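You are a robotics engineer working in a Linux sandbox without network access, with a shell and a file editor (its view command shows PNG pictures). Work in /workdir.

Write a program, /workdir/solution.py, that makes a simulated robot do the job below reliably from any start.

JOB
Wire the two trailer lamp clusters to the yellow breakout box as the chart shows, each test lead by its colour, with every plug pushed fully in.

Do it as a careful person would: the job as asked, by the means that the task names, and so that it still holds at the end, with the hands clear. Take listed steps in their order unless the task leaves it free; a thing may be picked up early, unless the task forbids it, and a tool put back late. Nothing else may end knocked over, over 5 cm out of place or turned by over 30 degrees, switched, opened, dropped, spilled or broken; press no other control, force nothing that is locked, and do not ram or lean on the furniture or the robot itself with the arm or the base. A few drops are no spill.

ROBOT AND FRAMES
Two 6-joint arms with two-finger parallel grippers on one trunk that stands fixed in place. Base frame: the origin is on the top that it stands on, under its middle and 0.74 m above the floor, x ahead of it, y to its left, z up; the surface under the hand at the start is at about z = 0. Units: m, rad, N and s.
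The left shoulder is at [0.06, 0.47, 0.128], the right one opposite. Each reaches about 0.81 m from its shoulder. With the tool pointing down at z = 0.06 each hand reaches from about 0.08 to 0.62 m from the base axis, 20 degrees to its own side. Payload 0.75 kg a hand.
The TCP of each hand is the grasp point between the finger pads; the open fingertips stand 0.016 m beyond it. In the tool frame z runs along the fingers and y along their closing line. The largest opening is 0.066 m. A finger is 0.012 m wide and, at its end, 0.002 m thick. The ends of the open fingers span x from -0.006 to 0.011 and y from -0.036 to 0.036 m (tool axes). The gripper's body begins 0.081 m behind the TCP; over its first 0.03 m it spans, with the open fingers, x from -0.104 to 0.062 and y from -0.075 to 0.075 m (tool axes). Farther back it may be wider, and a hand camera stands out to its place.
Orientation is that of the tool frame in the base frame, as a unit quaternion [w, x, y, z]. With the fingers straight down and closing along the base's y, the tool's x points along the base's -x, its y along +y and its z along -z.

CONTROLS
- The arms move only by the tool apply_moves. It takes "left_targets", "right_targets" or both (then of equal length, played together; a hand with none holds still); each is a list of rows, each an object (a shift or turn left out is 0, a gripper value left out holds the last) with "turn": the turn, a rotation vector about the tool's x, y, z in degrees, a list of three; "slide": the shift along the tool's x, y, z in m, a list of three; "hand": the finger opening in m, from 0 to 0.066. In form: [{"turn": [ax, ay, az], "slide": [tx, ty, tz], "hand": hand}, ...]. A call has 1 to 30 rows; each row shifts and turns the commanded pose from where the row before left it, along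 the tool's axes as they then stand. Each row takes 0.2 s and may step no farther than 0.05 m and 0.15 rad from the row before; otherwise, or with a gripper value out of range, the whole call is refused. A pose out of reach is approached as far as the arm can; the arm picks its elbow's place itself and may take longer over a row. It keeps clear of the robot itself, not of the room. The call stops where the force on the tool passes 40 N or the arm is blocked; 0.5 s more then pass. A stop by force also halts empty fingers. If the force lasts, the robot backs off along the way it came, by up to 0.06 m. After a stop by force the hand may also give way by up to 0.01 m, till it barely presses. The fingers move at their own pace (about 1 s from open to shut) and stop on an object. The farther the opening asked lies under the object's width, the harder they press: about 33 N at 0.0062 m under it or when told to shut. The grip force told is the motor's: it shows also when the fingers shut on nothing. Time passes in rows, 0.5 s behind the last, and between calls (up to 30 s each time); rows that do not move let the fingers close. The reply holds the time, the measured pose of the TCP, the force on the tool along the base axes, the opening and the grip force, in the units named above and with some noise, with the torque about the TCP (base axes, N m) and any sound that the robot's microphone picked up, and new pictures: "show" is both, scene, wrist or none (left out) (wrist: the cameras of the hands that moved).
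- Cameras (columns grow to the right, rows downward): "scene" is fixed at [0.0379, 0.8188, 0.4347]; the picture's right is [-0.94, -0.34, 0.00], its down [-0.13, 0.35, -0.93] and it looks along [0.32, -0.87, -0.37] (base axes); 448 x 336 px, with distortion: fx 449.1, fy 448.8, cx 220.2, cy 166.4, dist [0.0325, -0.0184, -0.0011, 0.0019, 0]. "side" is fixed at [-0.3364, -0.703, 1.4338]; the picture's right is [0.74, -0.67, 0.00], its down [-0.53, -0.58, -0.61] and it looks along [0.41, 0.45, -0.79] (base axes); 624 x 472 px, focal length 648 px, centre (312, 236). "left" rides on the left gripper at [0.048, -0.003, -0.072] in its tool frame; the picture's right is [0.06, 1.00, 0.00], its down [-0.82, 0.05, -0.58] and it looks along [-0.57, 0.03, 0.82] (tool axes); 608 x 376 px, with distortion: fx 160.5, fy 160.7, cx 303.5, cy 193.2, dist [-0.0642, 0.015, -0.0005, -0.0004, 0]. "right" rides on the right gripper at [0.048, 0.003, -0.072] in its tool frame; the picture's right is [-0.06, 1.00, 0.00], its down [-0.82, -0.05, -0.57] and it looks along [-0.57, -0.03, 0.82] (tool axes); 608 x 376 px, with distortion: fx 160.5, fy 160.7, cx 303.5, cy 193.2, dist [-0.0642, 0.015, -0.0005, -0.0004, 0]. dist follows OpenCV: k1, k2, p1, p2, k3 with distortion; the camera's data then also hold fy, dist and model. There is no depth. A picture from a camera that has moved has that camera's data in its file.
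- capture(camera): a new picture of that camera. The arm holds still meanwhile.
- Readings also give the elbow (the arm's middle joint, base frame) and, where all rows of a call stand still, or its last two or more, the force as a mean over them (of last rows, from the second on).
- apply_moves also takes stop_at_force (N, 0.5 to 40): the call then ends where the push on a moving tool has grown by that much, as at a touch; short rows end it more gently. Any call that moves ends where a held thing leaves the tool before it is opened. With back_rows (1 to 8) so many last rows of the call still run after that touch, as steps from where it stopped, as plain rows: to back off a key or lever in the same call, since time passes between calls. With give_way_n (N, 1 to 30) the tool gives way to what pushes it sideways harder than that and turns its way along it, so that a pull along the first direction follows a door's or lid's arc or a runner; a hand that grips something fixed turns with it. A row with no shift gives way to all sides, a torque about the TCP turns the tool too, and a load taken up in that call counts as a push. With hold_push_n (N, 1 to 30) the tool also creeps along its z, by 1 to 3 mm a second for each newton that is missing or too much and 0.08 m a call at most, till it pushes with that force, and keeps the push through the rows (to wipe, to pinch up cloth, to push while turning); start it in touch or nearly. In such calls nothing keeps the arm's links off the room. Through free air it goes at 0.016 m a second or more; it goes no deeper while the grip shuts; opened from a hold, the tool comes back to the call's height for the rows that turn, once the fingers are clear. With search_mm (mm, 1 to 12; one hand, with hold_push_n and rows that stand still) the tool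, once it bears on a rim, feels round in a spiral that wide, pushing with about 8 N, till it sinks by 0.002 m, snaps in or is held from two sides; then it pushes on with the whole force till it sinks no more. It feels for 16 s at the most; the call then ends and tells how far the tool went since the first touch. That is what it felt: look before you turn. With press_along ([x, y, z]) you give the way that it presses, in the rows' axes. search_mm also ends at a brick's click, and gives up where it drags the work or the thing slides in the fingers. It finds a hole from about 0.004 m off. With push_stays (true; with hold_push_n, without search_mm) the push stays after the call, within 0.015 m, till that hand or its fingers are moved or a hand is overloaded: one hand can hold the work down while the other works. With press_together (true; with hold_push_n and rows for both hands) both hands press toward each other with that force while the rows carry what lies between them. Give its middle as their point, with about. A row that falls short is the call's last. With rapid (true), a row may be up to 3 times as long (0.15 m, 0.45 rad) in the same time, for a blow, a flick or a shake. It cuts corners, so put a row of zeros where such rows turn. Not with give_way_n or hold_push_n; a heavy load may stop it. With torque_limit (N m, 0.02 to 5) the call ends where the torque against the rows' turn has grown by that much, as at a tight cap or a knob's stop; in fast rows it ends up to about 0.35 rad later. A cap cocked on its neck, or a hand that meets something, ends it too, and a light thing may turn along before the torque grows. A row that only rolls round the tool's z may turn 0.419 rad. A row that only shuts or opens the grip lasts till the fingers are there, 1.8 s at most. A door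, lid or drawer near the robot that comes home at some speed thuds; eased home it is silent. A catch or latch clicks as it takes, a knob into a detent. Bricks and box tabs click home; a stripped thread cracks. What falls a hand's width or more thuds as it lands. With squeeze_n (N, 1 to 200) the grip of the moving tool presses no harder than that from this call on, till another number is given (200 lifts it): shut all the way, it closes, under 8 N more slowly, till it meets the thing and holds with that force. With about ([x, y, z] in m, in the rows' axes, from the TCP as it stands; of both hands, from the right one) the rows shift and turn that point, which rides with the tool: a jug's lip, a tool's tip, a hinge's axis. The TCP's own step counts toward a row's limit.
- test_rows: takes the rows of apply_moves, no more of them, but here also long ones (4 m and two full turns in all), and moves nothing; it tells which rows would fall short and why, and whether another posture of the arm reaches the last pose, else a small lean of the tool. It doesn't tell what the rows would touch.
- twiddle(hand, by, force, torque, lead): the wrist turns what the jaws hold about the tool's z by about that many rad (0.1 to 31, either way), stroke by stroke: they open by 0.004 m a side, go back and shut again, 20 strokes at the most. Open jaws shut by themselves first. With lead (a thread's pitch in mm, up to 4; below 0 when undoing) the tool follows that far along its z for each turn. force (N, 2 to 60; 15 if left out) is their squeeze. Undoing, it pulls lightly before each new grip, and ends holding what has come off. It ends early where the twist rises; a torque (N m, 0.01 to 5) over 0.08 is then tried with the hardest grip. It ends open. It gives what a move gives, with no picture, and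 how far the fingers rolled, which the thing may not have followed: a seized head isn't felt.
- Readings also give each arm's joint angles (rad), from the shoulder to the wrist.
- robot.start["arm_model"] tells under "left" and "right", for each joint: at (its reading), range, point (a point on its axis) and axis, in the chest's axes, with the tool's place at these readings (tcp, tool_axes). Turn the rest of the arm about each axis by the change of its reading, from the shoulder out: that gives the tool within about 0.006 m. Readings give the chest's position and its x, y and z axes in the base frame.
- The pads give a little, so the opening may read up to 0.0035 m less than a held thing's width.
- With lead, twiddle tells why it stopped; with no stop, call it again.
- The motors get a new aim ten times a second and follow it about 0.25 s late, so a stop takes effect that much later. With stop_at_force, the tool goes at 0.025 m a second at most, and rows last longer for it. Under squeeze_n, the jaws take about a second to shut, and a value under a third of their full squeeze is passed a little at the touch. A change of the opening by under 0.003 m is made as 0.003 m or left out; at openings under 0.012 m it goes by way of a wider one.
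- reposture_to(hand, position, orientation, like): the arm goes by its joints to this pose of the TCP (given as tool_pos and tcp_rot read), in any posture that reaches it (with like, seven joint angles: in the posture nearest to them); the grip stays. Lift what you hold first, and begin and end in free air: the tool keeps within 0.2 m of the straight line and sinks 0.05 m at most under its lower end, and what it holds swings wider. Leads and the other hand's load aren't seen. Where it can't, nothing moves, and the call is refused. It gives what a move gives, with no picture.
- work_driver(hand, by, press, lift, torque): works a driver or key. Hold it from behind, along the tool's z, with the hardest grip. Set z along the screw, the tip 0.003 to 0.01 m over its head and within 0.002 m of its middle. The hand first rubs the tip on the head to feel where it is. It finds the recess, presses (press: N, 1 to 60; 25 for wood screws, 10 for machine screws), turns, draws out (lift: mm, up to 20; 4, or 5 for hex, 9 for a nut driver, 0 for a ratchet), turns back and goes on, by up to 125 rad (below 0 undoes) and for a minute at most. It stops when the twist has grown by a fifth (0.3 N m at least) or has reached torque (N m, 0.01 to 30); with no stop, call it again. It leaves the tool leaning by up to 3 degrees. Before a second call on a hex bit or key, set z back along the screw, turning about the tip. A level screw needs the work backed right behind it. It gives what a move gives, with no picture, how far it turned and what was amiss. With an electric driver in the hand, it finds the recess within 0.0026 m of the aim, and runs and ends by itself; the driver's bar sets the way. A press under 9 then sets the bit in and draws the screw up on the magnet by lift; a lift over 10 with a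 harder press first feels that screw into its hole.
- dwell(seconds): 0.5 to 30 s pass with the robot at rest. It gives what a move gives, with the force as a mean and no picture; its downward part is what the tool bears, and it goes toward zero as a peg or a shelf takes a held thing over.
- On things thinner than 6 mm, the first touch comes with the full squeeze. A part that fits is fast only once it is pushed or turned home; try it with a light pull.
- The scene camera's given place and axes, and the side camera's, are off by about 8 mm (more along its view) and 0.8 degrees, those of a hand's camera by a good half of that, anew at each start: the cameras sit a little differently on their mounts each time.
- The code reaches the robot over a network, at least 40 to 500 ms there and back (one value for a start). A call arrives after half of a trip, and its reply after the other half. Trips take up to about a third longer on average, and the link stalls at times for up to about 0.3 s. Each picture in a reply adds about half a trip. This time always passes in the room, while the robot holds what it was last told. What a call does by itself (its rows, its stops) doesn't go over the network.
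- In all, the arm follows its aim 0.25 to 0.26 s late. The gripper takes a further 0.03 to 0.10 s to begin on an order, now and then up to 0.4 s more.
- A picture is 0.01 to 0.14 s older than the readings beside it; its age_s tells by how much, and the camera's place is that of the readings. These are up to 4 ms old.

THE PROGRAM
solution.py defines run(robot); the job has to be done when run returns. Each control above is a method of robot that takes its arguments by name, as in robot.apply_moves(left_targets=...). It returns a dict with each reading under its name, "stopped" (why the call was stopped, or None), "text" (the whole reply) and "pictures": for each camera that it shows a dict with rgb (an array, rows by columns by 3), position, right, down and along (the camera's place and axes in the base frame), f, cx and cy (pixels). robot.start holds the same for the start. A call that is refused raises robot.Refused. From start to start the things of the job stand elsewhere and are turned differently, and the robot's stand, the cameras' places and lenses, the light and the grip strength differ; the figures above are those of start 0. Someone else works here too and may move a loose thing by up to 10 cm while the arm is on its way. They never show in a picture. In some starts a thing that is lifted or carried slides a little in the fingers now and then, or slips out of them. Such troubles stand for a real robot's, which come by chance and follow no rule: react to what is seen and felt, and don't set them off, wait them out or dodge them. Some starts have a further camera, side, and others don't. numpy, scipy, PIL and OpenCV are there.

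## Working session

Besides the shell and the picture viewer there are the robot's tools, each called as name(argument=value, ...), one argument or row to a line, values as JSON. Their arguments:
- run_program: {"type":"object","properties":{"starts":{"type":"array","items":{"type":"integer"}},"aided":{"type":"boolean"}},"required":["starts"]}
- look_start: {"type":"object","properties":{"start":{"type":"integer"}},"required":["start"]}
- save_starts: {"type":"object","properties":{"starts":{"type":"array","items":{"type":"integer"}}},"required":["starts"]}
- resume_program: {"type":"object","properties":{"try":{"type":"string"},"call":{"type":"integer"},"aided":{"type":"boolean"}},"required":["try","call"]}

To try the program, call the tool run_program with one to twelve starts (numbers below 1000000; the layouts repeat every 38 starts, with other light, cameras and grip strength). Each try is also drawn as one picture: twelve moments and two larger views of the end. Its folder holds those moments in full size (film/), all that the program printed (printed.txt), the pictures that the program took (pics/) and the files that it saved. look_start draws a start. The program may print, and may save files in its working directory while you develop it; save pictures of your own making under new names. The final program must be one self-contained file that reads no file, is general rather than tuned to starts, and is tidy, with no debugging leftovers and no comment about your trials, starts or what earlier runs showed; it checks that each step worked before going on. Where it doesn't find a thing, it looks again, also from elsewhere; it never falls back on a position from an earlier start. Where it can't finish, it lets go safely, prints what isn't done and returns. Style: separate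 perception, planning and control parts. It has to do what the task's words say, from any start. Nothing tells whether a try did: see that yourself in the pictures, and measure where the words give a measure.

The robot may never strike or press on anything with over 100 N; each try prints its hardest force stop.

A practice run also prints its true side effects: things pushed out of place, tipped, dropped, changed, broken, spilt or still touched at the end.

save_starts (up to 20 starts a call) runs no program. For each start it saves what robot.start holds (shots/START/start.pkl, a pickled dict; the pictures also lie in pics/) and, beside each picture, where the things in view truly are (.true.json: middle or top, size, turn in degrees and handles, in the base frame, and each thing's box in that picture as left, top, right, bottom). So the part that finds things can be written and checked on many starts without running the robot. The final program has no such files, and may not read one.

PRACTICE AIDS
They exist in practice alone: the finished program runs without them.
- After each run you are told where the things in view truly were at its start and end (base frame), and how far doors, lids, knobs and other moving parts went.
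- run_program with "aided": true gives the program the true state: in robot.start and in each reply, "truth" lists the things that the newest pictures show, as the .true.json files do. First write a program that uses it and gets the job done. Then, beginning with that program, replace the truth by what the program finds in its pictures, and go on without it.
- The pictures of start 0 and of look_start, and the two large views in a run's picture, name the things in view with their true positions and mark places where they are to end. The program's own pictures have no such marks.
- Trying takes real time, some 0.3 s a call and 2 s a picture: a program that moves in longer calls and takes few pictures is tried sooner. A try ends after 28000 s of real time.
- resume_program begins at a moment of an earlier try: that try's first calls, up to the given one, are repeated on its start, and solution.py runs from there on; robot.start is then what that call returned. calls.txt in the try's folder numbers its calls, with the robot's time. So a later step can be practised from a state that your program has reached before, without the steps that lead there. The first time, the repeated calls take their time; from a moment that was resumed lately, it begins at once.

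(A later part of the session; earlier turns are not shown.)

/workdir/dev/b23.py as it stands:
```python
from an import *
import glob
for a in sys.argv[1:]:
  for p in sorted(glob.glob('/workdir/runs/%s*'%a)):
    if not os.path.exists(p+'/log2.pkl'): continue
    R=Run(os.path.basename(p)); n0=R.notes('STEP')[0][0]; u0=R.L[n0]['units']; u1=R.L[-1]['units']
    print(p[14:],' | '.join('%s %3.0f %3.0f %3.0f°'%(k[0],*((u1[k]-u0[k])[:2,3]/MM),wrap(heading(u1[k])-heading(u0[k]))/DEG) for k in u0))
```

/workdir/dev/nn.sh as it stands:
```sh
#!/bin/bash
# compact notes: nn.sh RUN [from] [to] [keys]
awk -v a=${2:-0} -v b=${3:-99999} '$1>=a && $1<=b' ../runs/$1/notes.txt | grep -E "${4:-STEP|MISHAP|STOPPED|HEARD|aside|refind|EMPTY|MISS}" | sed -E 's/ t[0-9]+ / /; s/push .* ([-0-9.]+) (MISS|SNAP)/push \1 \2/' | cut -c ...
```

run_program(
  starts=[49,59,63,65,66,70,71,72],
  aided=true,
)

```text
start 49: the program ran to its end; ended at 1416 s after 757 calls; force stops 0; side effects: none; picture: runs/043_start49/film.png
truly, at the start (base frame, m): yellow test lead middle [0.24, 0.16, 0.003]; yellow plug middle [0.357, 0.123, 0.007], turned -109.0 degrees; yellow plug middle [0.331, 0.085, 0.007], turned -121.0 degrees; blue test lead middle [0.204, -0.05, 0.003]; blue plug middle [0.323, -0.07, 0.007], turned -107.0 degrees; blue plug middle [0.307, -0.115, 0.007], turned -107.0 degrees; black test lead middle [0.267, 0.346, 0.003]; black plug middle [0.385, 0.32, 0.007], turned -114.0 degrees; black plug middle [0.365, 0.274, 0.007], turned -114.0 degrees; brown test lead middle [0.275, 0.205, 0.003]; brown plug middle [0.394, 0.233, 0.007], turned -89.0 degrees; brown plug middle [0.394, 0.183, 0.007], turned -89.0 degrees; red test lead middle [0.277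, -0.176, 0.003]; red plug middle [0.396, -0.198, 0.007], turned -113.0 degrees; red plug middle [0.377, -0.245, 0.007], turned -113.0 degrees; green test lead middle [0.279, -0.031, 0.003]
truly, at the end (base frame, m): yellow test lead middle [0.332, 0.193, 0.025]; yellow plug middle [0.436, 0.101, 0.036], turned 91.0 degrees; yellow plug middle [0.432, 0.304, 0.036], turned -84.0 degrees; blue test lead middle [0.331, 0.136, 0.028]; blue plug middle [0.437, 0.068, 0.036], turned 100.0 degrees; blue plug middle [0.441, 0.212, 0.036], turned -85.0 degrees; black test lead middle [0.322, 0.2, 0.018]; black plug middle [0.437, 0.258, 0.036], turned -85.0 degrees; black plug middle [0.436, 0.135, 0.036], turned -90.0 degrees; brown test lead middle [0.334, -0.092, 0.016]; brown plug middle [0.437, -0.155, 0.036], turned -91.0 degrees; brown plug middle [0.437, -0.035, 0.036], turned -90.0 degrees; red test lead middle [0.323, -0.045, 0.02]; red plug middle [0.437, 0.033, 0.037], turned -90.0 degrees; red plug middle [0.437, -0.109, 0.036], turned -90.0 degrees; green test lead middle [0.348, -0.101, 0.021]
seated 12 steps 12 pushes 12 mishaps 0 calls 757 t 1416.1 cpu 167

start 59: the program ran to its end; ended at 1289 s after 811 calls; force stops 0; side effects: none; picture: runs/043_start59/film.png
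truly, at the start (base frame, m): yellow test lead middle [0.249, -0.01, 0.003]; yellow plug middle [0.337, 0.071, 0.007], turned -58.0 degrees; yellow plug middle [0.364, 0.03, 0.007], turned -60.0 degrees; blue test lead middle [0.251, -0.131, 0.003]; blue plug middle [0.372, -0.14, 0.007], turned -106.0 degrees; blue plug middle [0.358, -0.188, 0.007], turned -106.0 degrees; black test lead middle [0.248, 0.324, 0.003]; black plug middle [0.368, 0.314, 0.007], turned -106.0 degrees; black plug middle [0.354, 0.266, 0.007], turned -106.0 degrees; brown test lead middle [0.257, 0.156, 0.003]; brown plug middle [0.376, 0.18, 0.007], turned -91.0 degrees; brown plug middle [0.375, 0.13, 0.007], turned -91.0 degrees; red test lead middle [0.254, -0.258, 0.003]; red plug middle [0.375, -0.269, 0.007], turned -107.0 degrees; red plug middle [0.361, -0.317, 0.007], turned -107.0 degrees; green test lead middle [0.242, 0.013, 0.004]
truly, at the end (base frame, m): yellow test lead middle [0.356, 0.129, 0.033]; yellow plug middle [0.446, 0.249, 0.036], turned -84.0 degrees; yellow plug middle [0.437, 0.051, 0.036], turned -90.0 degrees; blue test lead middle [0.333, 0.092, 0.018]; blue plug middle [0.456, 0.157, 0.036], turned -84.0 degrees; blue plug middle [0.437, 0.017, 0.036], turned -90.0 degrees; black test lead middle [0.34, 0.149, 0.036]; black plug middle [0.437, 0.085, 0.036], turned 174.0 degrees; black plug middle [0.451, 0.203, 0.036], turned -84.0 degrees; brown test lead middle [0.329, -0.147, 0.028]; brown plug middle [0.435, -0.211, 0.036], turned 84.0 degrees; brown plug middle [0.437, -0.085, 0.036], turned -90.0 degrees; red test lead middle [0.33, -0.085, 0.027]; red plug middle [0.437, -0.165, 0.036], turned -94.0 degrees; red plug middle [0.437, -0.017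, 0.036], turned 89.0 degrees; green test lead middle [0.329, -0.149, 0.017]
Trying anew: the grip on the yellow plug is not clean.
Trying anew: a cord is caught.
Trying anew: stopped in row 1 (right hand): the held thing left the tool; the commanded pose is now the measured one.
Trying anew: a cord is caught.
seated 12 steps 16 pushes 12 mishaps 4 calls 811 t 1288.6 cpu 146

start 63: the program ran to its end; ended at 1305 s after 862 calls; force stops 0; side effects: none; picture: runs/043_start63/film.png
truly, at the start (base frame, m): yellow test lead middle [0.238, 0.054, 0.003]; yellow plug middle [0.353, 0.091, 0.007], turned -84.0 degrees; yellow plug middle [0.358, 0.041, 0.007], turned -84.0 degrees; blue test lead middle [0.174, -0.03, 0.003]; blue plug middle [0.296, -0.005, 0.007], turned -88.0 degrees; blue plug middle [0.289, -0.047, 0.007], turned -87.0 degrees; black test lead middle [0.227, 0.287, 0.003]; black plug middle [0.346, 0.307, 0.007], turned -92.0 degrees; black plug middle [0.344, 0.257, 0.007], turned -92.0 degrees; brown test lead middle [0.226, 0.192, 0.003]; brown plug middle [0.347, 0.183, 0.007], turned -106.0 degrees; brown plug middle [0.333, 0.135, 0.007], turned -106.0 degrees; red test lead middle [0.264, -0.338, 0.003]; red plug middle [0.349, -0.251, 0.007], turned -56.0 degrees; red plug middle [0.377, -0.293, 0.007], turned -56.0 degrees; green test lead middle [0.261, -0.044, 0.003]
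truly, at the end (base frame, m): yellow test lead middle [0.327, 0.159, 0.015]; yellow plug middle [0.437, 0.251, 0.036], turned -90.0 degrees; yellow plug middle [0.431, 0.054, 0.036], turned -91.0 degrees; blue test lead middle [0.327, 0.095, 0.027]; blue plug middle [0.43, 0.02, 0.036], turned -91.0 degrees; blue plug middle [0.437, 0.159, 0.036], turned 90.0 degrees; black test lead middle [0.332, 0.151, 0.018]; black plug middle [0.431, 0.088, 0.036], turned -91.0 degrees; black plug middle [0.437, 0.205, 0.036], turned -90.0 degrees; brown test lead middle [0.34, -0.151, 0.021]; brown plug middle [0.428, -0.082, 0.036], turned 89.0 degrees; brown plug middle [0.445, -0.201, 0.036], turned 82.0 degrees; red test lead middle [0.327, -0.091, 0.019]; red plug middle [0.429, -0.014, 0.036], turned -90.0 degrees; red plug middle [0.451, -0.155, 0.036], turned -98.0 degrees; green test lead middle [0.326, -0.147, 0.017]
Trying anew: the brown plug is not held well.
seated 12 steps 14 pushes 13 mishaps 1 calls 862 t 1304.7 cpu 140

start 65: the program ran to its end; ended at 1214 s after 832 calls; force stops 0; side effects: none; picture: runs/043_start65/film.png
truly, at the start (base frame, m): yellow test lead middle [0.215, 0.091, 0.003]; yellow plug middle [0.329, 0.109, 0.007], turned -93.0 degrees; yellow plug middle [0.337, 0.061, 0.007], turned -94.0 degrees; blue test lead middle [0.275, -0.111, 0.003]; blue plug middle [0.392, -0.078, 0.007], turned -86.0 degrees; blue plug middle [0.396, -0.128, 0.007], turned -86.0 degrees; black test lead middle [0.267, 0.303, 0.003]; black plug middle [0.372, 0.364, 0.007], turned -72.0 degrees; black plug middle [0.387, 0.316, 0.007], turned -72.0 degrees; brown test lead middle [0.264, 0.129, 0.003]; brown plug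 middle [0.357, 0.205, 0.007], turned -68.0 degrees; brown plug middle [0.381, 0.161, 0.007], turned -62.0 degrees; red test lead middle [0.277, -0.216, 0.003]; red plug middle [0.398, -0.207, 0.007], turned -97.0 degrees; red plug middle [0.391, -0.256, 0.007], turned -97.0 degrees; green test lead middle [0.283, 0.002, 0.003]
truly, at the end (base frame, m): yellow test lead middle [0.34, 0.195, 0.024]; yellow plug middle [0.437, 0.101, 0.036], turned 96.0 degrees; yellow plug middle [0.437, 0.301, 0.036], turned -89.0 degrees; blue test lead middle [0.325, 0.153, 0.02]; blue plug middle [0.438, 0.209, 0.036], turned -90.0 degrees; blue plug middle [0.436, 0.068, 0.036], turned -92.0 degrees; black test lead middle [0.323, 0.195, 0.014]; black plug middle [0.437, 0.255, 0.036], turned -90.0 degrees; black plug middle [0.437, 0.135, 0.036], turned -90.0 degrees; brown test lead middle [0.325, -0.098, 0.011]; brown plug middle [0.437, -0.035, 0.036], turned -90.0 degrees; brown plug middle [0.437, -0.155, 0.036], turned -90.0 degrees; red test lead middle [0.323, -0.041, 0.018]; red plug middle [0.437, 0.033, 0.036], turned -90.0 degrees; red plug middle [0.437, -0.109, 0.036], turned -90.0 degrees; green test lead middle [0.348, -0.1, 0.018]
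Trying anew: the grip on the yellow plug is not clean.
seated 12 steps 13 pushes 15 mishaps 1 calls 832 t 1214.5 cpu 147

start 66: the program ran to its end; ended at 1341 s after 770 calls; force stops 0; side effects: none; picture: runs/043_start66/film.png
truly, at the start (base frame, m): yellow test lead middle [0.257, -0.042, 0.003]; yellow plug middle [0.356, 0.027, 0.007], turned -67.0 degrees; yellow plug middle [0.376, -0.019, 0.007], turned -67.0 degrees; blue test lead middle [0.255, -0.212, 0.003]; blue plug middle [0.371, -0.179, 0.007], turned -79.0 degrees; blue plug middle [0.376, -0.227, 0.007], turned -86.0 degrees; black test lead middle [0.285, 0.251, 0.003]; black plug middle [0.405, 0.238, 0.007], turned -108.0 degrees; black plug middle [0.389, 0.19, 0.007], turned -108.0 degrees; brown test lead middle [0.28, 0.091, 0.003]; brown plug middle [0.39, 0.144, 0.007], turned -76.0 degrees; brown plug middle [0.402, 0.095, 0.007], turned -76.0 degrees; red test lead middle [0.227, -0.304, 0.003]; red plug middle [0.349, -0.305, 0.007], turned -102.0 degrees; red plug middle [0.338, -0.354, 0.007], turned -102.0 degrees; green test lead middle [0.245, -0.175, 0.003]
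truly, at the end (base frame, m): yellow test lead middle [0.346, 0.105, 0.025]; yellow plug middle [0.437, 0.001, 0.036], turned 102.0 degrees; yellow plug middle [0.455, 0.206, 0.036], turned -89.0 degrees; blue test lead middle [0.34, 0.05, 0.03]; blue plug middle [0.437, -0.033, 0.036], turned -90.0 degrees; blue plug middle [0.456, 0.115, 0.037], turned -172.0 degrees; black test lead middle [0.333, 0.103, 0.014]; black plug middle [0.456, 0.161, 0.036], turned -89.0 degrees; black plug middle [0.437, 0.035, 0.036], turned -90.0 degrees; brown test lead middle [0.333, -0.204, 0.024]; brown plug middle [0.438, -0.263, 0.036], turned 86.0 degrees; brown plug middle [0.437, -0.135, 0.036], turned -90.0 degrees; red test lead middle [0.336, -0.138, 0.026]; red plug middle [0.442, -0.217, 0.036], turned -95.0 degrees; red plug middle [0.436, -0.067, 0.036], turned 93.0 degrees; green test lead middle [0.349, -0.203, 0.027]
seated 12 steps 12 pushes 12 mishaps 0 calls 770 t 1340.6 cpu 106

start 70: the program ran to its end; ended at 1377 s after 863 calls; force stops 0; side effects: none; picture: runs/043_start70/film.png
truly, at the start (base frame, m): yellow test lead middle [0.192, 0.211, 0.003]; yellow plug middle [0.313, 0.221, 0.007], turned -97.0 degrees; yellow plug middle [0.306, 0.171, 0.007], turned -97.0 degrees; blue test lead middle [0.151, -0.007, 0.003]; blue plug middle [0.267, 0.03, 0.007], turned -84.0 degrees; blue plug middle [0.272, -0.02, 0.007], turned -84.0 degrees; black test lead middle [0.246, 0.494, 0.003]; black plug middle [0.355, 0.443, 0.007], turned -127.0 degrees; black plug middle [0.325, 0.403, 0.007], turned -127.0 degrees; brown test lead middle [0.215, 0.31, 0.003]; brown plug middle [0.332, 0.34, 0.007], turned -88.0 degrees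; brown plug middle [0.334, 0.29, 0.007], turned -88.0 degrees; red test lead middle [0.115, -0.099, 0.003]; red plug middle [0.229, -0.057, 0.007], turned -82.0 degrees; red plug middle [0.236, -0.107, 0.007], turned -82.0 degrees; green test lead middle [0.237, 0.108, 0.003]
truly, at the end (base frame, m): yellow test lead middle [0.295, 0.308, 0.016]; yellow plug middle [0.415, 0.399, 0.036], turned -87.0 degrees; yellow plug middle [0.387, 0.201, 0.036], turned -90.0 degrees; blue test lead middle [0.299, 0.241, 0.023]; blue plug middle [0.387, 0.167, 0.036], turned -161.0 degrees; blue plug middle [0.419, 0.307, 0.036], turned -88.0 degrees; black test lead middle [0.289, 0.311, 0.019]; black plug middle [0.417, 0.353, 0.036], turned -88.0 degrees; black plug middle [0.386, 0.235, 0.036], turned -90.0 degrees; brown test lead middle [0.273, 0.007, 0.017]; brown plug middle [0.387, 0.065, 0.036], turned -90.0 degrees; brown plug middle [0.39, -0.057, 0.036], turned -96.0 degrees; red test lead middle [0.294, 0.042, 0.035]; red plug middle [0.387, 0.133, 0.036], turned 99.0 degrees; red plug middle [0.395, -0.012, 0.036], turned 84.0 degrees; green test lead middle [0.279, 0.001, 0.016]
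Trying anew: the grip on the red plug is not clean.
Trying anew: the grip on the red plug is not clean.
Trying anew: the grip on the red plug is not clean.
seated 12 steps 16 pushes 13 mishaps 3 calls 863 t 1377.1 cpu 134

start 71: the program ran to its end; ended at 1127 s after 775 calls; force stops 0; side effects: none; picture: runs/043_start71/film.png
truly, at the start (base frame, m): yellow test lead middle [0.231, 0.071, 0.003]; yellow plug middle [0.339, 0.126, 0.007], turned -75.0 degrees; yellow plug middle [0.352, 0.078, 0.007], turned -75.0 degrees; blue test lead middle [0.267, -0.123, 0.002]; blue plug middle [0.367, -0.066, 0.007], turned -62.0 degrees; blue plug middle [0.391, -0.11, 0.007], turned -62.0 degrees; black test lead middle [0.278, 0.338, 0.003]; black plug middle [0.396, 0.309, 0.007], turned -115.0 degrees; black plug middle [0.375, 0.264, 0.007], turned -115.0 degrees; brown test lead middle [0.286, 0.207, 0.003]; brown plug middle [0.407, 0.222, 0.007], turned -95.0 degrees; brown plug middle [0.402, 0.172, 0.007], turned -95.0 degrees; red test lead middle [0.171, -0.188, 0.003]; red plug middle [0.29, -0.163, 0.007], turned -90.0 degrees; red plug middle [0.29, -0.213, 0.007], turned -90.0 degrees; green test lead middle [0.229, -0.008, 0.003]
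truly, at the end (base frame, m): yellow test lead middle [0.343, 0.201, 0.024]; yellow plug middle [0.438, 0.101, 0.036], turned 90.0 degrees; yellow plug middle [0.453, 0.304, 0.036], turned -86.0 degrees; blue test lead middle [0.342, 0.135, 0.026]; blue plug middle [0.437, 0.067, 0.036], turned 96.0 degrees; blue plug middle [0.46, 0.212, 0.036], turned -86.0 degrees; black test lead middle [0.347, 0.199, 0.02]; black plug middle [0.437, 0.135, 0.036], turned -102.0 degrees; black plug middle [0.457, 0.258, 0.036], turned -86.0 degrees; brown test lead middle [0.34, -0.094, 0.018]; brown plug middle [0.446, -0.151, 0.036], turned -93.0 degrees; brown plug middle [0.437, -0.035, 0.036], turned -90.0 degrees; red test lead middle [0.329, -0.043, 0.02]; red plug middle [0.437, 0.033, 0.036], turned -91.0 degrees; red plug middle [0.448, -0.105, 0.036], turned -92.0 degrees; green test lead middle [0.334, -0.099, 0.017]
seated 12 steps 12 pushes 14 mishaps 0 calls 775 t 1126.6 cpu 117

start 72: the program ran to its end; ended at 1268 s after 776 calls; force stops 0; side effects: none; picture: runs/043_start72/film.png
truly, at the start (base frame, m): yellow test lead middle [0.274, 0.06, 0.003]; yellow plug middle [0.392, 0.087, 0.007], turned -89.0 degrees; yellow plug middle [0.393, 0.037, 0.007], turned -89.0 degrees; blue test lead middle [0.202, -0.172, 0.003]; blue plug middle [0.307, -0.11, 0.007], turned -71.0 degrees; blue plug middle [0.323, -0.158, 0.007], turned -71.0 degrees; black test lead middle [0.173, 0.256, 0.003]; black plug middle [0.294, 0.259, 0.007], turned -100.0 degrees; black plug middle [0.286, 0.21, 0.007], turned -102.0 degrees; brown test lead middle [0.263, 0.214, 0.003]; brown plug middle [0.383, 0.202, 0.007], turned -107.0 degrees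; brown plug middle [0.368, 0.154, 0.007], turned -107.0 degrees; red test lead middle [0.232, -0.26, 0.003]; red plug middle [0.344, -0.215, 0.007], turned -80.0 degrees; red plug middle [0.354, -0.264, 0.007], turned -80.0 degrees; green test lead middle [0.285, -0.108, 0.003]
truly, at the end (base frame, m): yellow test lead middle [0.33, 0.155, 0.016]; yellow plug middle [0.437, 0.251, 0.036], turned -90.0 degrees; yellow plug middle [0.437, 0.051, 0.036], turned -90.0 degrees; blue test lead middle [0.323, 0.087, 0.017]; blue plug middle [0.437, 0.159, 0.036], turned -90.0 degrees; blue plug middle [0.437, 0.017, 0.036], turned -90.0 degrees; black test lead middle [0.323, 0.146, 0.016]; black plug middle [0.437, 0.205, 0.036], turned -89.0 degrees; black plug middle [0.437, 0.085, 0.036], turned -90.0 degrees; brown test lead middle [0.386, -0.185, 0.036]; brown plug middle [0.437, -0.085, 0.036], turned -90.0 degrees; brown plug middle [0.456, -0.213, 0.036], turned -86.0 degrees; red test lead middle [0.334, -0.104, 0.015]; red plug middle [0.437, -0.017, 0.036], turned -90.0 degrees; red plug middle [0.453, -0.167, 0.036], turned -86.0 degrees; green test lead middle [0.343, -0.162, 0.018]
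seated 12 steps 13 pushes 12 mishaps 0 calls 776 t 1267.8 cpu 133
```

```bash
cd /workdir/dev; python b23.py 043; ./nn.sh 043_start59 0 9999 "STEP|MISHAP|STOPPED|aside|MISS|snag|HEARD|grip" 140 | tail -32; ./nn.sh 043_start70 0 9999 "STEP red|MISHAP|hover|down|grip" 120 | grep -A4 "STEP red" | head -30
```

```text
043_start49 l   1   0   0° | b   1  -0  -0° | r   1  -2   1°
043_start59 l   0   0  -0° | b  -1  -0   0° | r   1   0  -0°
043_start63 l   1   0   0° | b   1   1   0° | r   1  -2   1°
043_start65 l   0  -0   0° | b   0   0   0° | r   2  -1   0°
043_start66 l   1  -0   0° | b   0   0  -0° | r   2  -1   1°
043_start70 l  -1   1  -0° | b   0   0   0° | r   1  -1   0°
043_start71 l   0  -0   0° | b   1  -0   0° | r   0   0   0°
043_start72 l  -0   0   0° | b  -1   0   0° | r   1   0  -0°
161 grip 12
218 STEP blue left (box,54G) (0.315,0.0254) -40 (30,0,0) (0,24) -19.9 0.00627 False
228 grip 11.9
263 STEP green right (right,TURN) (0.37,-0.046) -80 (30,40,0) (-0,24) 0.814 0 (0.347,-0.0512)
273 grip 11.9
337 STEP green right (box,R) (0.348,-0.0585) 42 (30,0,0) (-0,-24) -20 0 False
347 grip 11.9
392 STEP red right (right,STOP) (0.372,-0.272) -19 (30,0,0) (-0,24) 0.542 0.0251 (0.333,-0.0213)
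402 grip 11.9
459 STEP red right (box,54) (0.338,-0.0159) 52 (30,0,0) (-0,-24) -19.8 0.00836 False
469 grip 11.9
504 STEP black left (left,TAIL) (0.353,0.265) -16 (30,0,0) (0,-24) 2.47 0 (0.363,0.109)
514 grip 11.9
576 STEP black left (box,58L) (0.356,0.0855) -28 (30,0,0) (0,24) -20 0 False
586 grip 12
623 STEP brown right (box,58R) (0.357,0.06) -27 (30,20,0) (-0,-24) 5.03 0.217 (0.363,-0.181)
633 grip 11.9
639 snag (0.56,4.59,54.8,52.9,-73.2,3.6) (1.6,4.7,-17) (0.386,0.0562,0.151)
639 aside None
645 MISHAP a cord is caught
651 STEP brown right (box,58R) (0.348,0.0655) -4 (30,0,0) (-0,-24) 6.45 0.206 (0.363,-0.181)
654 STOPPED stopped in row 1 (right hand): the held thing left the tool; the commanded pose is now the measured one
656 MISHAP stopped in row 1 (right hand): the held thing left the tool; the commanded pose is now the measured one
664 STEP brown right (box,58R) (0.349,0.0655) -5 (38,0,0) (-0,-24) 8.72 0.216 (0.288,-0.241)
674 grip 11.9
682 snag (7.22,-7.54,58.5,84.1,-65.8,-17.8) (1.3,10.6,-17.3) (0.379,0.0762,0.178)
682 aside None
689 MISHAP a cord is caught
695 STEP brown right (box,58R) (0.341,0.067) -6 (38,20,0) (-0,-24) 8.64 0.0951 (0.288,-0.241)
705 grip 12
768 STEP brown right (right,TAIL) (0.276,-0.252) -79 (30,0,0) (-0,24) -20 0 False
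778 grip 11.9
667 STEP red left (box,54) (0.234,-0.071) 17 (30,-20,0) (0,-24) 0.53 0.00522 (0.303,-0.014)
668 hover (0.834,(-1,-0.5),-1)
675 down 0 (-4.11,-3.12,9.37)
677 grip 0
680 MISHAP the grip on the red plug is not clean
682 STEP red left (box,54) (0.239,-0.078) 12 (38,-20,0) (0,24) 2.58 0.00731 (0.288,-0.00397)
683 hover (0.83,(-0.5,0),-1)
690 down 0 (-4.33,-3,7.55)
692 grip 0
695 MISHAP the grip on the red plug is not clean
697 STEP red right (box,54) (0.239,-0.0715) 14 (30,0,0) (to,(0.243,0.096)) 7.61 0.00522 (0.288,-0.00397)
698 hover (0.798,(1.5,-0.5),0)
705 down 0 (-1.29,3.25,3.14)
707 grip 11.9
743 STEP red left (box,54) (0.273,-0.004) -1 (30,0,0) (0,-24) -19.6 0.0178 False
744 hover (0.944,(0.5,-0.5),0)
751 down 0 (-0.0254,0.845,-0.903)
753 grip 11.9
799 STEP red left (right,STOP) (0.326,0.131) -42 (30,0,0) (0,24) -20 0 False
800 hover (0.958,(0,0.5),1)
807 down 0 (-0.662,-3.46,6.25)
809 grip 0
812 MISHAP the grip on the red plug is not clean
814 STEP red left (right,STOP) (0.347,0.124) -30 (38,0,0) (0,24) -17.8 0.0115 False
815 hover (0.991,(-0.5,1.5),1)
822 down 0 (-0.93,0.517,0.772)
824 grip 11.9
```

```bash
cd /workdir/dev; cat src/2_camera.py; sed -n 76,240p src/3_units.py; cat strip.py
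```

```text
# ======================================================================================
# Perception: cameras
# ======================================================================================


def sample(image, pixels, mode=cv2.INTER_LINEAR):
    pixels = np.asarray(pixels, np.float32)
    return cv2.remap(image, pixels[..., 0], pixels[..., 1], mode)


def fill_hull(image, pixels, value):
    hull = cv2.convexHull(np.clip(pixels, -5000, 5000).astype(np.float32))
    cv2.fillConvexPoly(image, np.round(hull * 16).astype(np.int32), value, shift=4)


class Lens:
    def __init__(self, picture):
        self.focal = np.array([picture["f"], picture.get("fy", picture["f"])])
        self.centre = np.array([picture["cx"], picture["cy"]])
        self.distortion = np.array(picture.get("dist", np.zeros(5)), float)
        self.shape = picture["rgb"].shape[:2]

    def project(self, points):
        """Pixels of points given in the camera's frame."""
        depth = np.maximum(points[..., 2], MM)
        x, y = points[..., 0] / depth, points[..., 1] / depth
        k1, k2, p1, p2, k3 = self.distortion
        r2 = np.minimum(x * x + y * y, 9)
        gain = 1 + r2 * (k1 + r2 * (k2 + r2 * k3))
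        bent = [x * gain + 2 * p1 * x * y + p2 * (r2 + 2 * x * x), y * gain + p1 * (r2 + 2 * y * y) + 2 * p2 * x * y]
        return np.stack(bent, -1) * self.focal + self.centre


def finger_points(mount, side, opening):
    """One finger's outline in the camera's frame."""
    return apply(inverse(mount), (FINGER + [0, opening / 2, 0]) * [1, side, 1])


def finger_edges(lens, mount, opening):
    """Pixels along the edges of both fingers, with the outward normal at each."""
    pixels, normals = [], []
    for side in (1, -1):
        outline = finger_points(mount, side, opening)
        for a, b, span in ((0, 1, (0.05, 0.93, 16)), (1, 2, (0.3, 0.7, 4)), (3, 4, (0.08, 0.75, 14))):
            edge = outline[b] - outline[a]
            points = outline[a] + np.linspace(*span)[:, None] * edge
            along = lens.project(points + 0.01 * edge) - lens.project(points)
            pixels.append(lens.project(points))
            normals.append(side * along[:, ::-1] * [1, -1] / np.linalg.norm(along, axis=1)[:, None])
    return np.vstack(pixels), np.vstack(normals)


def fit_mount(lens, nominal, shots):
    """The camera's true pose on the hand, from pictures (opening, rgb) of the fingers over the bare bench.

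    Also returns the share of the fingers' outline that agrees with it."""
    shots = [(opening, rgb.max(2).astype(np.float32)) for opening, rgb in shots]

    def mount(x):
        return nominal @ pose(turn(x[3:]), x[:3])

    def contrast(x):
        pixels, normals = finger_edges(lens, mount(x), shots[0][0])
        outside, inside = sample(shots[0][1], np.stack([pixels + 3 * normals, pixels - 3 * normals]))
        return np.mean(outside - inside)

    def seen_edges(opening, grey, x, reach):
        pixels, normals = finger_edges(lens, mount(x), opening)
        steps = np.arange(-reach, reach + 0.01, 0.25)
        profile = sample(grey, pixels[:, None] + normals[:, None] * steps[:, None])
        dark, light = np.median(profile[:, :4], 1)[:, None], np.median(profile[:, -4:], 1)[:, None]
        lit = np.clip((profile - dark) / (light - dark + 1e-3), 0, 1).sum(1) * 0.25
        return opening, pixels + normals * (reach + 0.125 - lit)[:, None], (light - dark)[:, 0] > 60

    def misfit(x, edges):
        parts = [x / 0.01]
        for opening, seen, clear in edges:
            pixels, normals = finger_edges(lens, mount(x), opening)
            parts.append(((seen - pixels) * normals).sum(1)[clear] / 0.3)
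        return np.concatenate(parts)

    grid = np.mgrid[-12:13:2, -12:13:2, -25:26:5].reshape(3, -1).T * MM
    x = max(np.c_[grid, 0 * grid], key=contrast)
    for reach in (7, 5, 3.5):
        edges = [seen_edges(opening, grey, x, reach) for opening, grey in shots]
        fit = least_squares(misfit, x, x_scale=0.01, loss="cauchy", args=(edges,))
        x = fit.x
    return mount(x), np.sum(abs(fit.fun[6:]) < 2) / sum(len(seen) for _, seen, _ in edges)


def clear_of_fingers(lens, mount, opening):
    """A mask of the pixels that the gripper does not hide."""
    mask = np.ones(lens.shape, np.uint8)
    for side in (1, -1):
        root, toe, heel, rim, back = finger_points(mount, side, opening)
        inner = lens.project(np.vstack([np.linspace(root, toe, 8), heel]))
        outer = lens.project(np.linspace(rim, rim + 0.85 * (back - rim), 8))
        knee = outer[-1]
        out, up = np.sign(knee[0] - inner[-1, 0]), np.sign(inner[0, 1] - inner[-1, 1])
        far_side, far_top = lens.centre + [400 * out, 300 * up]
        beyond = [knee + [30 * out, -8 * up], [far_side, knee[1] - 20 * up], [far_side, far_top], [inner[0, 0], far_top]]
        cv2.fillPoly(mask, [np.round(np.vstack([inner, outer, beyond]) * 16).astype(np.int32)], 0, shift=4)
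    return cv2.erode(mask, np.ones((3, 3)))


class View:
    """A picture of a hand's camera, with the state of the arm that took it."""

    def __init__(self, arm, rgb):
        self.arm, self.lens, self.rgb = arm, arm.lens, rgb
        self.image = rgb.astype(np.float32)
        self.reading, self.opening = arm.reading, arm.opening
        self.sensitivity = arm.model.sensitivity(arm.joints, arm.reading)
        self.clear = clear_of_fingers(arm.lens, arm.mount, arm.opening)

    @property
    def tool(self):
        return self.arm.model.corrected(self.reading, self.sensitivity)

    @property
    def camera(self):
        return self.tool @ self.arm.mount

    def project(self, points):
        return self.lens.project(apply(inverse(self.camera), points))

    def hide(self, mask, frame, low, high):
        """Clears the part of a mask that a box, given in its own frame, covers."""
        points = np.stack(np.meshgrid(*np.linspace(low, high, 5).T), -1).reshape(-1, 3)
        points = apply(inverse(self.camera) @ frame, points)
        points = points[points[:, 2] > 0.3 * np.linalg.norm(points, axis=1)]
        if len(points) > 2:
            fill_hull(mask, self.lens.project(points), 0)


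    def seat(self, label):
        """The pose of a plug that is fully home in a socket."""
        return self.frame @ pose(place=self.sockets[label] - [HALF_BODY, 0, 0])


def make_units():
    units = (Unit("left", ("TURN", "TAIL", "FOG"), "LEFT LAMPS"), Unit("box", ("58L", "L", "54G", "54", "R", "58R")),
             Unit("right", ("STOP", "TAIL", "TURN"), "RIGHT LAMPS"))
    return {unit.name: unit for unit in units}


def correlate(image, valid, template, least_share):
    """Normalised correlation over the valid pixels only, and the valid share, at each offset."""

    def slide(a, b):
        return cv2.matchTemplate(np.ascontiguousarray(a), np.ascontiguousarray(b), cv2.TM_CCORR)

    valid, ones = valid.astype(np.float32), np.ones(template.shape[:2], np.float32)
    count = np.maximum(slide(valid, ones), 1)
    cross = image_spread = template_spread = 0
    for channel in range(3):
        a = (image[..., channel] - image[..., channel].mean()) * valid
        b = template[..., channel] - template[..., channel].mean()
        sum_a, sum_b = slide(a, ones), slide(valid, b)
        cross = cross + slide(a, b) - sum_a * sum_b / count
        image_spread = image_spread + slide(a * a, ones) - sum_a * sum_a / count
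        template_spread = template_spread + slide(valid, b * b) - sum_b * sum_b / count
    score = cross / np.sqrt(np.maximum(image_spread, count) * np.maximum(template_spread, count))
    share = count / ones.size
    return np.where(share >= least_share, score, -1), share


def summit(score):
    """Column, row and height of a score map's highest point, or None if that lies on its border."""
    row, column = np.unravel_index(score.argmax(), score.shape)
    around = score[max(row - 1, 0):row + 2, max(column - 1, 0):column + 2]
    if around.shape != (3, 3) or around.min() <= -1:
        return None
    across, down = (0.5 * (a - c) / min(a - 2 * b + c, -1e-9) for a, b, c in (around[1], around[:, 1]))
    return column + across, row + down, around[1, 1]


def search_face(view, unit, rolls=(0,), yaws=(-12, 0, 12), rise=10):
    """Looks for a unit's face anywhere ahead. Returns the match's score and the unit's pose in the camera's frame.

    Rolls (degrees) and rise (mm) allow for a camera whose own pose is not well known."""
    step, camera = 2.0, view.camera
    us, zs = np.arange(-unit.width / 2 - 4, unit.width / 2 + 4.1, step), np.arange(68, 4, -step)
    template = unit.drawing.template(us, zs, (1.5, 1.5))
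    wall = on_face(*np.meshgrid(np.arange(-330, 330, step), np.arange(68 + rise, 4 - rise, -step)))
    best = (-1, None)
    for roll in rolls:
        from_base = inverse(moved(camera, np.zeros(3), [roll * DEG, 0, 0]))
        for yaw in yaws:
            for distance in np.arange(0.08, 0.42, 0.0125):
                plane = from_base @ flat(camera[0, 3] + distance, camera[1, 3], yaw * DEG)
                pixels = view.lens.project(apply(plane, wall))
                score, share = correlate(sample(view.image, pixels), sample(view.clear, pixels) > 0, template, 0.6)
                score = score * share ** 0.3
                spot = np.unravel_index(score.argmax(), score.shape)
                if score[spot] > best[0]:
                    best = (score[spot], plane @ pose(place=wall[spot] - on_face(us[0], zs[0])))
    return best


@dataclass
class Sighting:
    """A label, ring or caption of a unit, found in a view."""

    view: View
    unit: Unit
    mark: tuple
    point: np.ndarray
    pixel: np.ndarray


def sight_marks(view, unit, in_camera, reach, covered=(), least=0.72):
    """Finds a unit's marks within reach (mm) of where its pose in the camera's frame puts them."""
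    found = []
    for mark, (u, z, width, height) in unit.marks.items():
        points = apply(in_camera, on_face(np.array([u, u + 1, u]), np.array([z, z, z + 1])))
        pixels = view.lens.project(points)
        inside = np.all((pixels[0] > 5) & (pixels[0] < np.array(view.lens.shape[::-1]) - 5))
        if points[0, 2] < 0.04 or not inside or (mark[0] == "ring" and (unit.name, mark[1]) in covered):
            continue
        pixel_size = np.linalg.norm(np.linalg.pinv((pixels[1:] - pixels[0]).T), axis=1)
        if pixel_size.max() > (2.2 if mark[0] == "ring" else 3.2):
            continue
        step = max(0.4, 0.5 * pixel_size.min())
        margin = int(reach / step) + 1

        def grid(extra):
            across, up = int(width / 2 / step) + extra, int(height / 2 / step) + extra
            return u + step * np.arange(-across, across + 1), z - step * np.arange(-up, up + 1)

        window = view.lens.project(apply(in_camera, on_face(*np.meshgrid(*grid(margin)))))
        template = unit.drawing.template(*grid(0), 0.9 * pixel_size)
        peak = summit(correlate(sample(view.image, window), sample(view.clear, window) > 0, template, 0.62)[0])
        if peak and peak[2] > least:
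            seen = on_face(u + (peak[0] - margin) * step, z - (peak[1] - margin) * step)
            found.append(Sighting(view, unit, mark, on_face(u, z), view.lens.project(apply(in_camera, seen))))
    return found


def calibrate(sightings):
    """Fits the errors of the arms' readings and the places of the units to all sightings together."""
    views = list({id(s.view): s.view for s in sightings}.values())
    models = list({id(v.arm): v.arm.model for v in views}.values())
    units = list({s.unit.name: s.unit for s in sightings}.values())
    groups = [(view, unit, [s for s in sightings if s.view is view and s.unit is unit]) for view in views for unit in units]
    groups = [(view, unit, np.array([s.point for s in seen]), np.array([s.pixel for s in seen]))
              for view, unit, seen in groups if seen]
    count = len(models) * len(ERROR_SPREAD)
    places = np.ravel([(*unit.frame[:2, 3], heading(unit.frame)) for unit in units])

    def misfit(x):
        for model, errors in zip(models, x[:count].reshape(len(models), -1)):
            model.errors = errors * ERROR_SPREAD
        for unit, place in zip(units, x[count:].reshape(-1, 3)):
            unit.frame = flat(*place)
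        parts = [(view.project(apply(unit.frame, points)) - pixels).ravel() / 0.4 for view, unit, points, pixels in groups]
        return np.concatenate(parts + [x[:count], (x[count:] - places) / 0.3])

    start = np.concatenate([model.errors / ERROR_SPREAD for model in models] + [places])
    misfit(least_squares(misfit, start, loss="soft_l1", x_scale="jac", max_nfev=30).x)


def fit_unit(sightings, frame, spread):
    """A unit's pose as one camera sees it: the given one, shifted and turned within spread (x, y, z, yaw).

    Also returns the sightings that agree with it."""
    view = sightings[0].view
    points, pixels = np.array([s.point for s in sightings]), np.array([s.pixel for s in sightings])

    def placed(x):
        x = x * spread
        return moved(frame, x[:3], [0, 0, x[3]])

    def misfit(x):
        return np.r_[(view.project(apply(placed(x), points)) - pixels).ravel() / 0.4, x]

    fit = least_squares(misfit, least_squares(misfit, np.zeros(4), loss="soft_l1").x, loss="cauchy", f_scale=2)
    errors = np.linalg.norm(fit.fun[:-4].reshape(-1, 2), axis=1)
    return placed(fit.x), [s for s, error in zip(sightings, errors) if error < 4]


def track_unit(view, unit, frame, reach, spread, covered, in_camera=None):
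    """A unit's pose near the given one, and the number of its marks that bear it out."""
    in_camera = inverse(view.camera) @ frame if in_camera is None else in_camera
    sightings = sight_marks(view, unit, in_camera, reach, covered, least=0.66)
    if not sightings:
        return frame, 0
    found, agreed = fit_unit(sightings, frame, spread)
    return found, len(agreed)


def find_moved_unit(view, unit, covered):
    """The pose of a unit that is no longer where it was, or None."""
    _, in_camera = search_face(view, unit, yaws=range(-36, 37, 12))
    frame = view.camera @ in_camera
    frame, agreed = track_unit(view, unit, flat(*frame[:2, 3], heading(frame)), 10, [0.02, 0.02, 0.002, 0.2], covered, in_camera)
    return frame if agreed >= 3 and np.linalg.norm((frame - unit.frame)[:2, 3]) < 0.15 else None


import re
s=open('/workdir/solution.py').read()
s=s.replace('def note(*words):\n    pass\n\n\n','')
s=''.join(l for l in s.splitlines(True) if not re.match(r'\s*note\(',l) and not l.rstrip().endswith('# note'))
open('/workdir/solution.py','w').write(s.rstrip()+'\n')
```

```bash
cd /workdir/dev; cat build.sh; cat strip.py; ./build.sh final; wc /workdir/solution.py; grep -n -i -E "note|trace|truth|open\(|pickle|debug|start [0-9]|run [0-9]|trial" /workdir/solution.py
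```

```text
#!/bin/bash
cd /workdir/dev; cat src/*.py > /workdir/solution.py
if [ "$1" = final ]; then python strip.py; else cat hooks.py $1 >> /workdir/solution.py; fi
python -c "import ast;ast.parse(open('/workdir/solution.py').read())"; python -m pyflakes /workdir/solution.py 2>/dev/null; wc -l /workdir/solution.py
import re
s=open('/workdir/solution.py').read()
s=s.replace('def note(*words):\n    pass\n\n\n','')
s=''.join(l for l in s.splitlines(True) if not re.match(r'\s*note\(',l) and not l.rstrip().endswith('# note'))
open('/workdir/solution.py','w').write(s.rstrip()+'\n')
1941 /workdir/solution.py
 1941 11945 96813 /workdir/solution.py
779:    """An arm's kinematics, and the errors by which its readings differ from the truth."""
```

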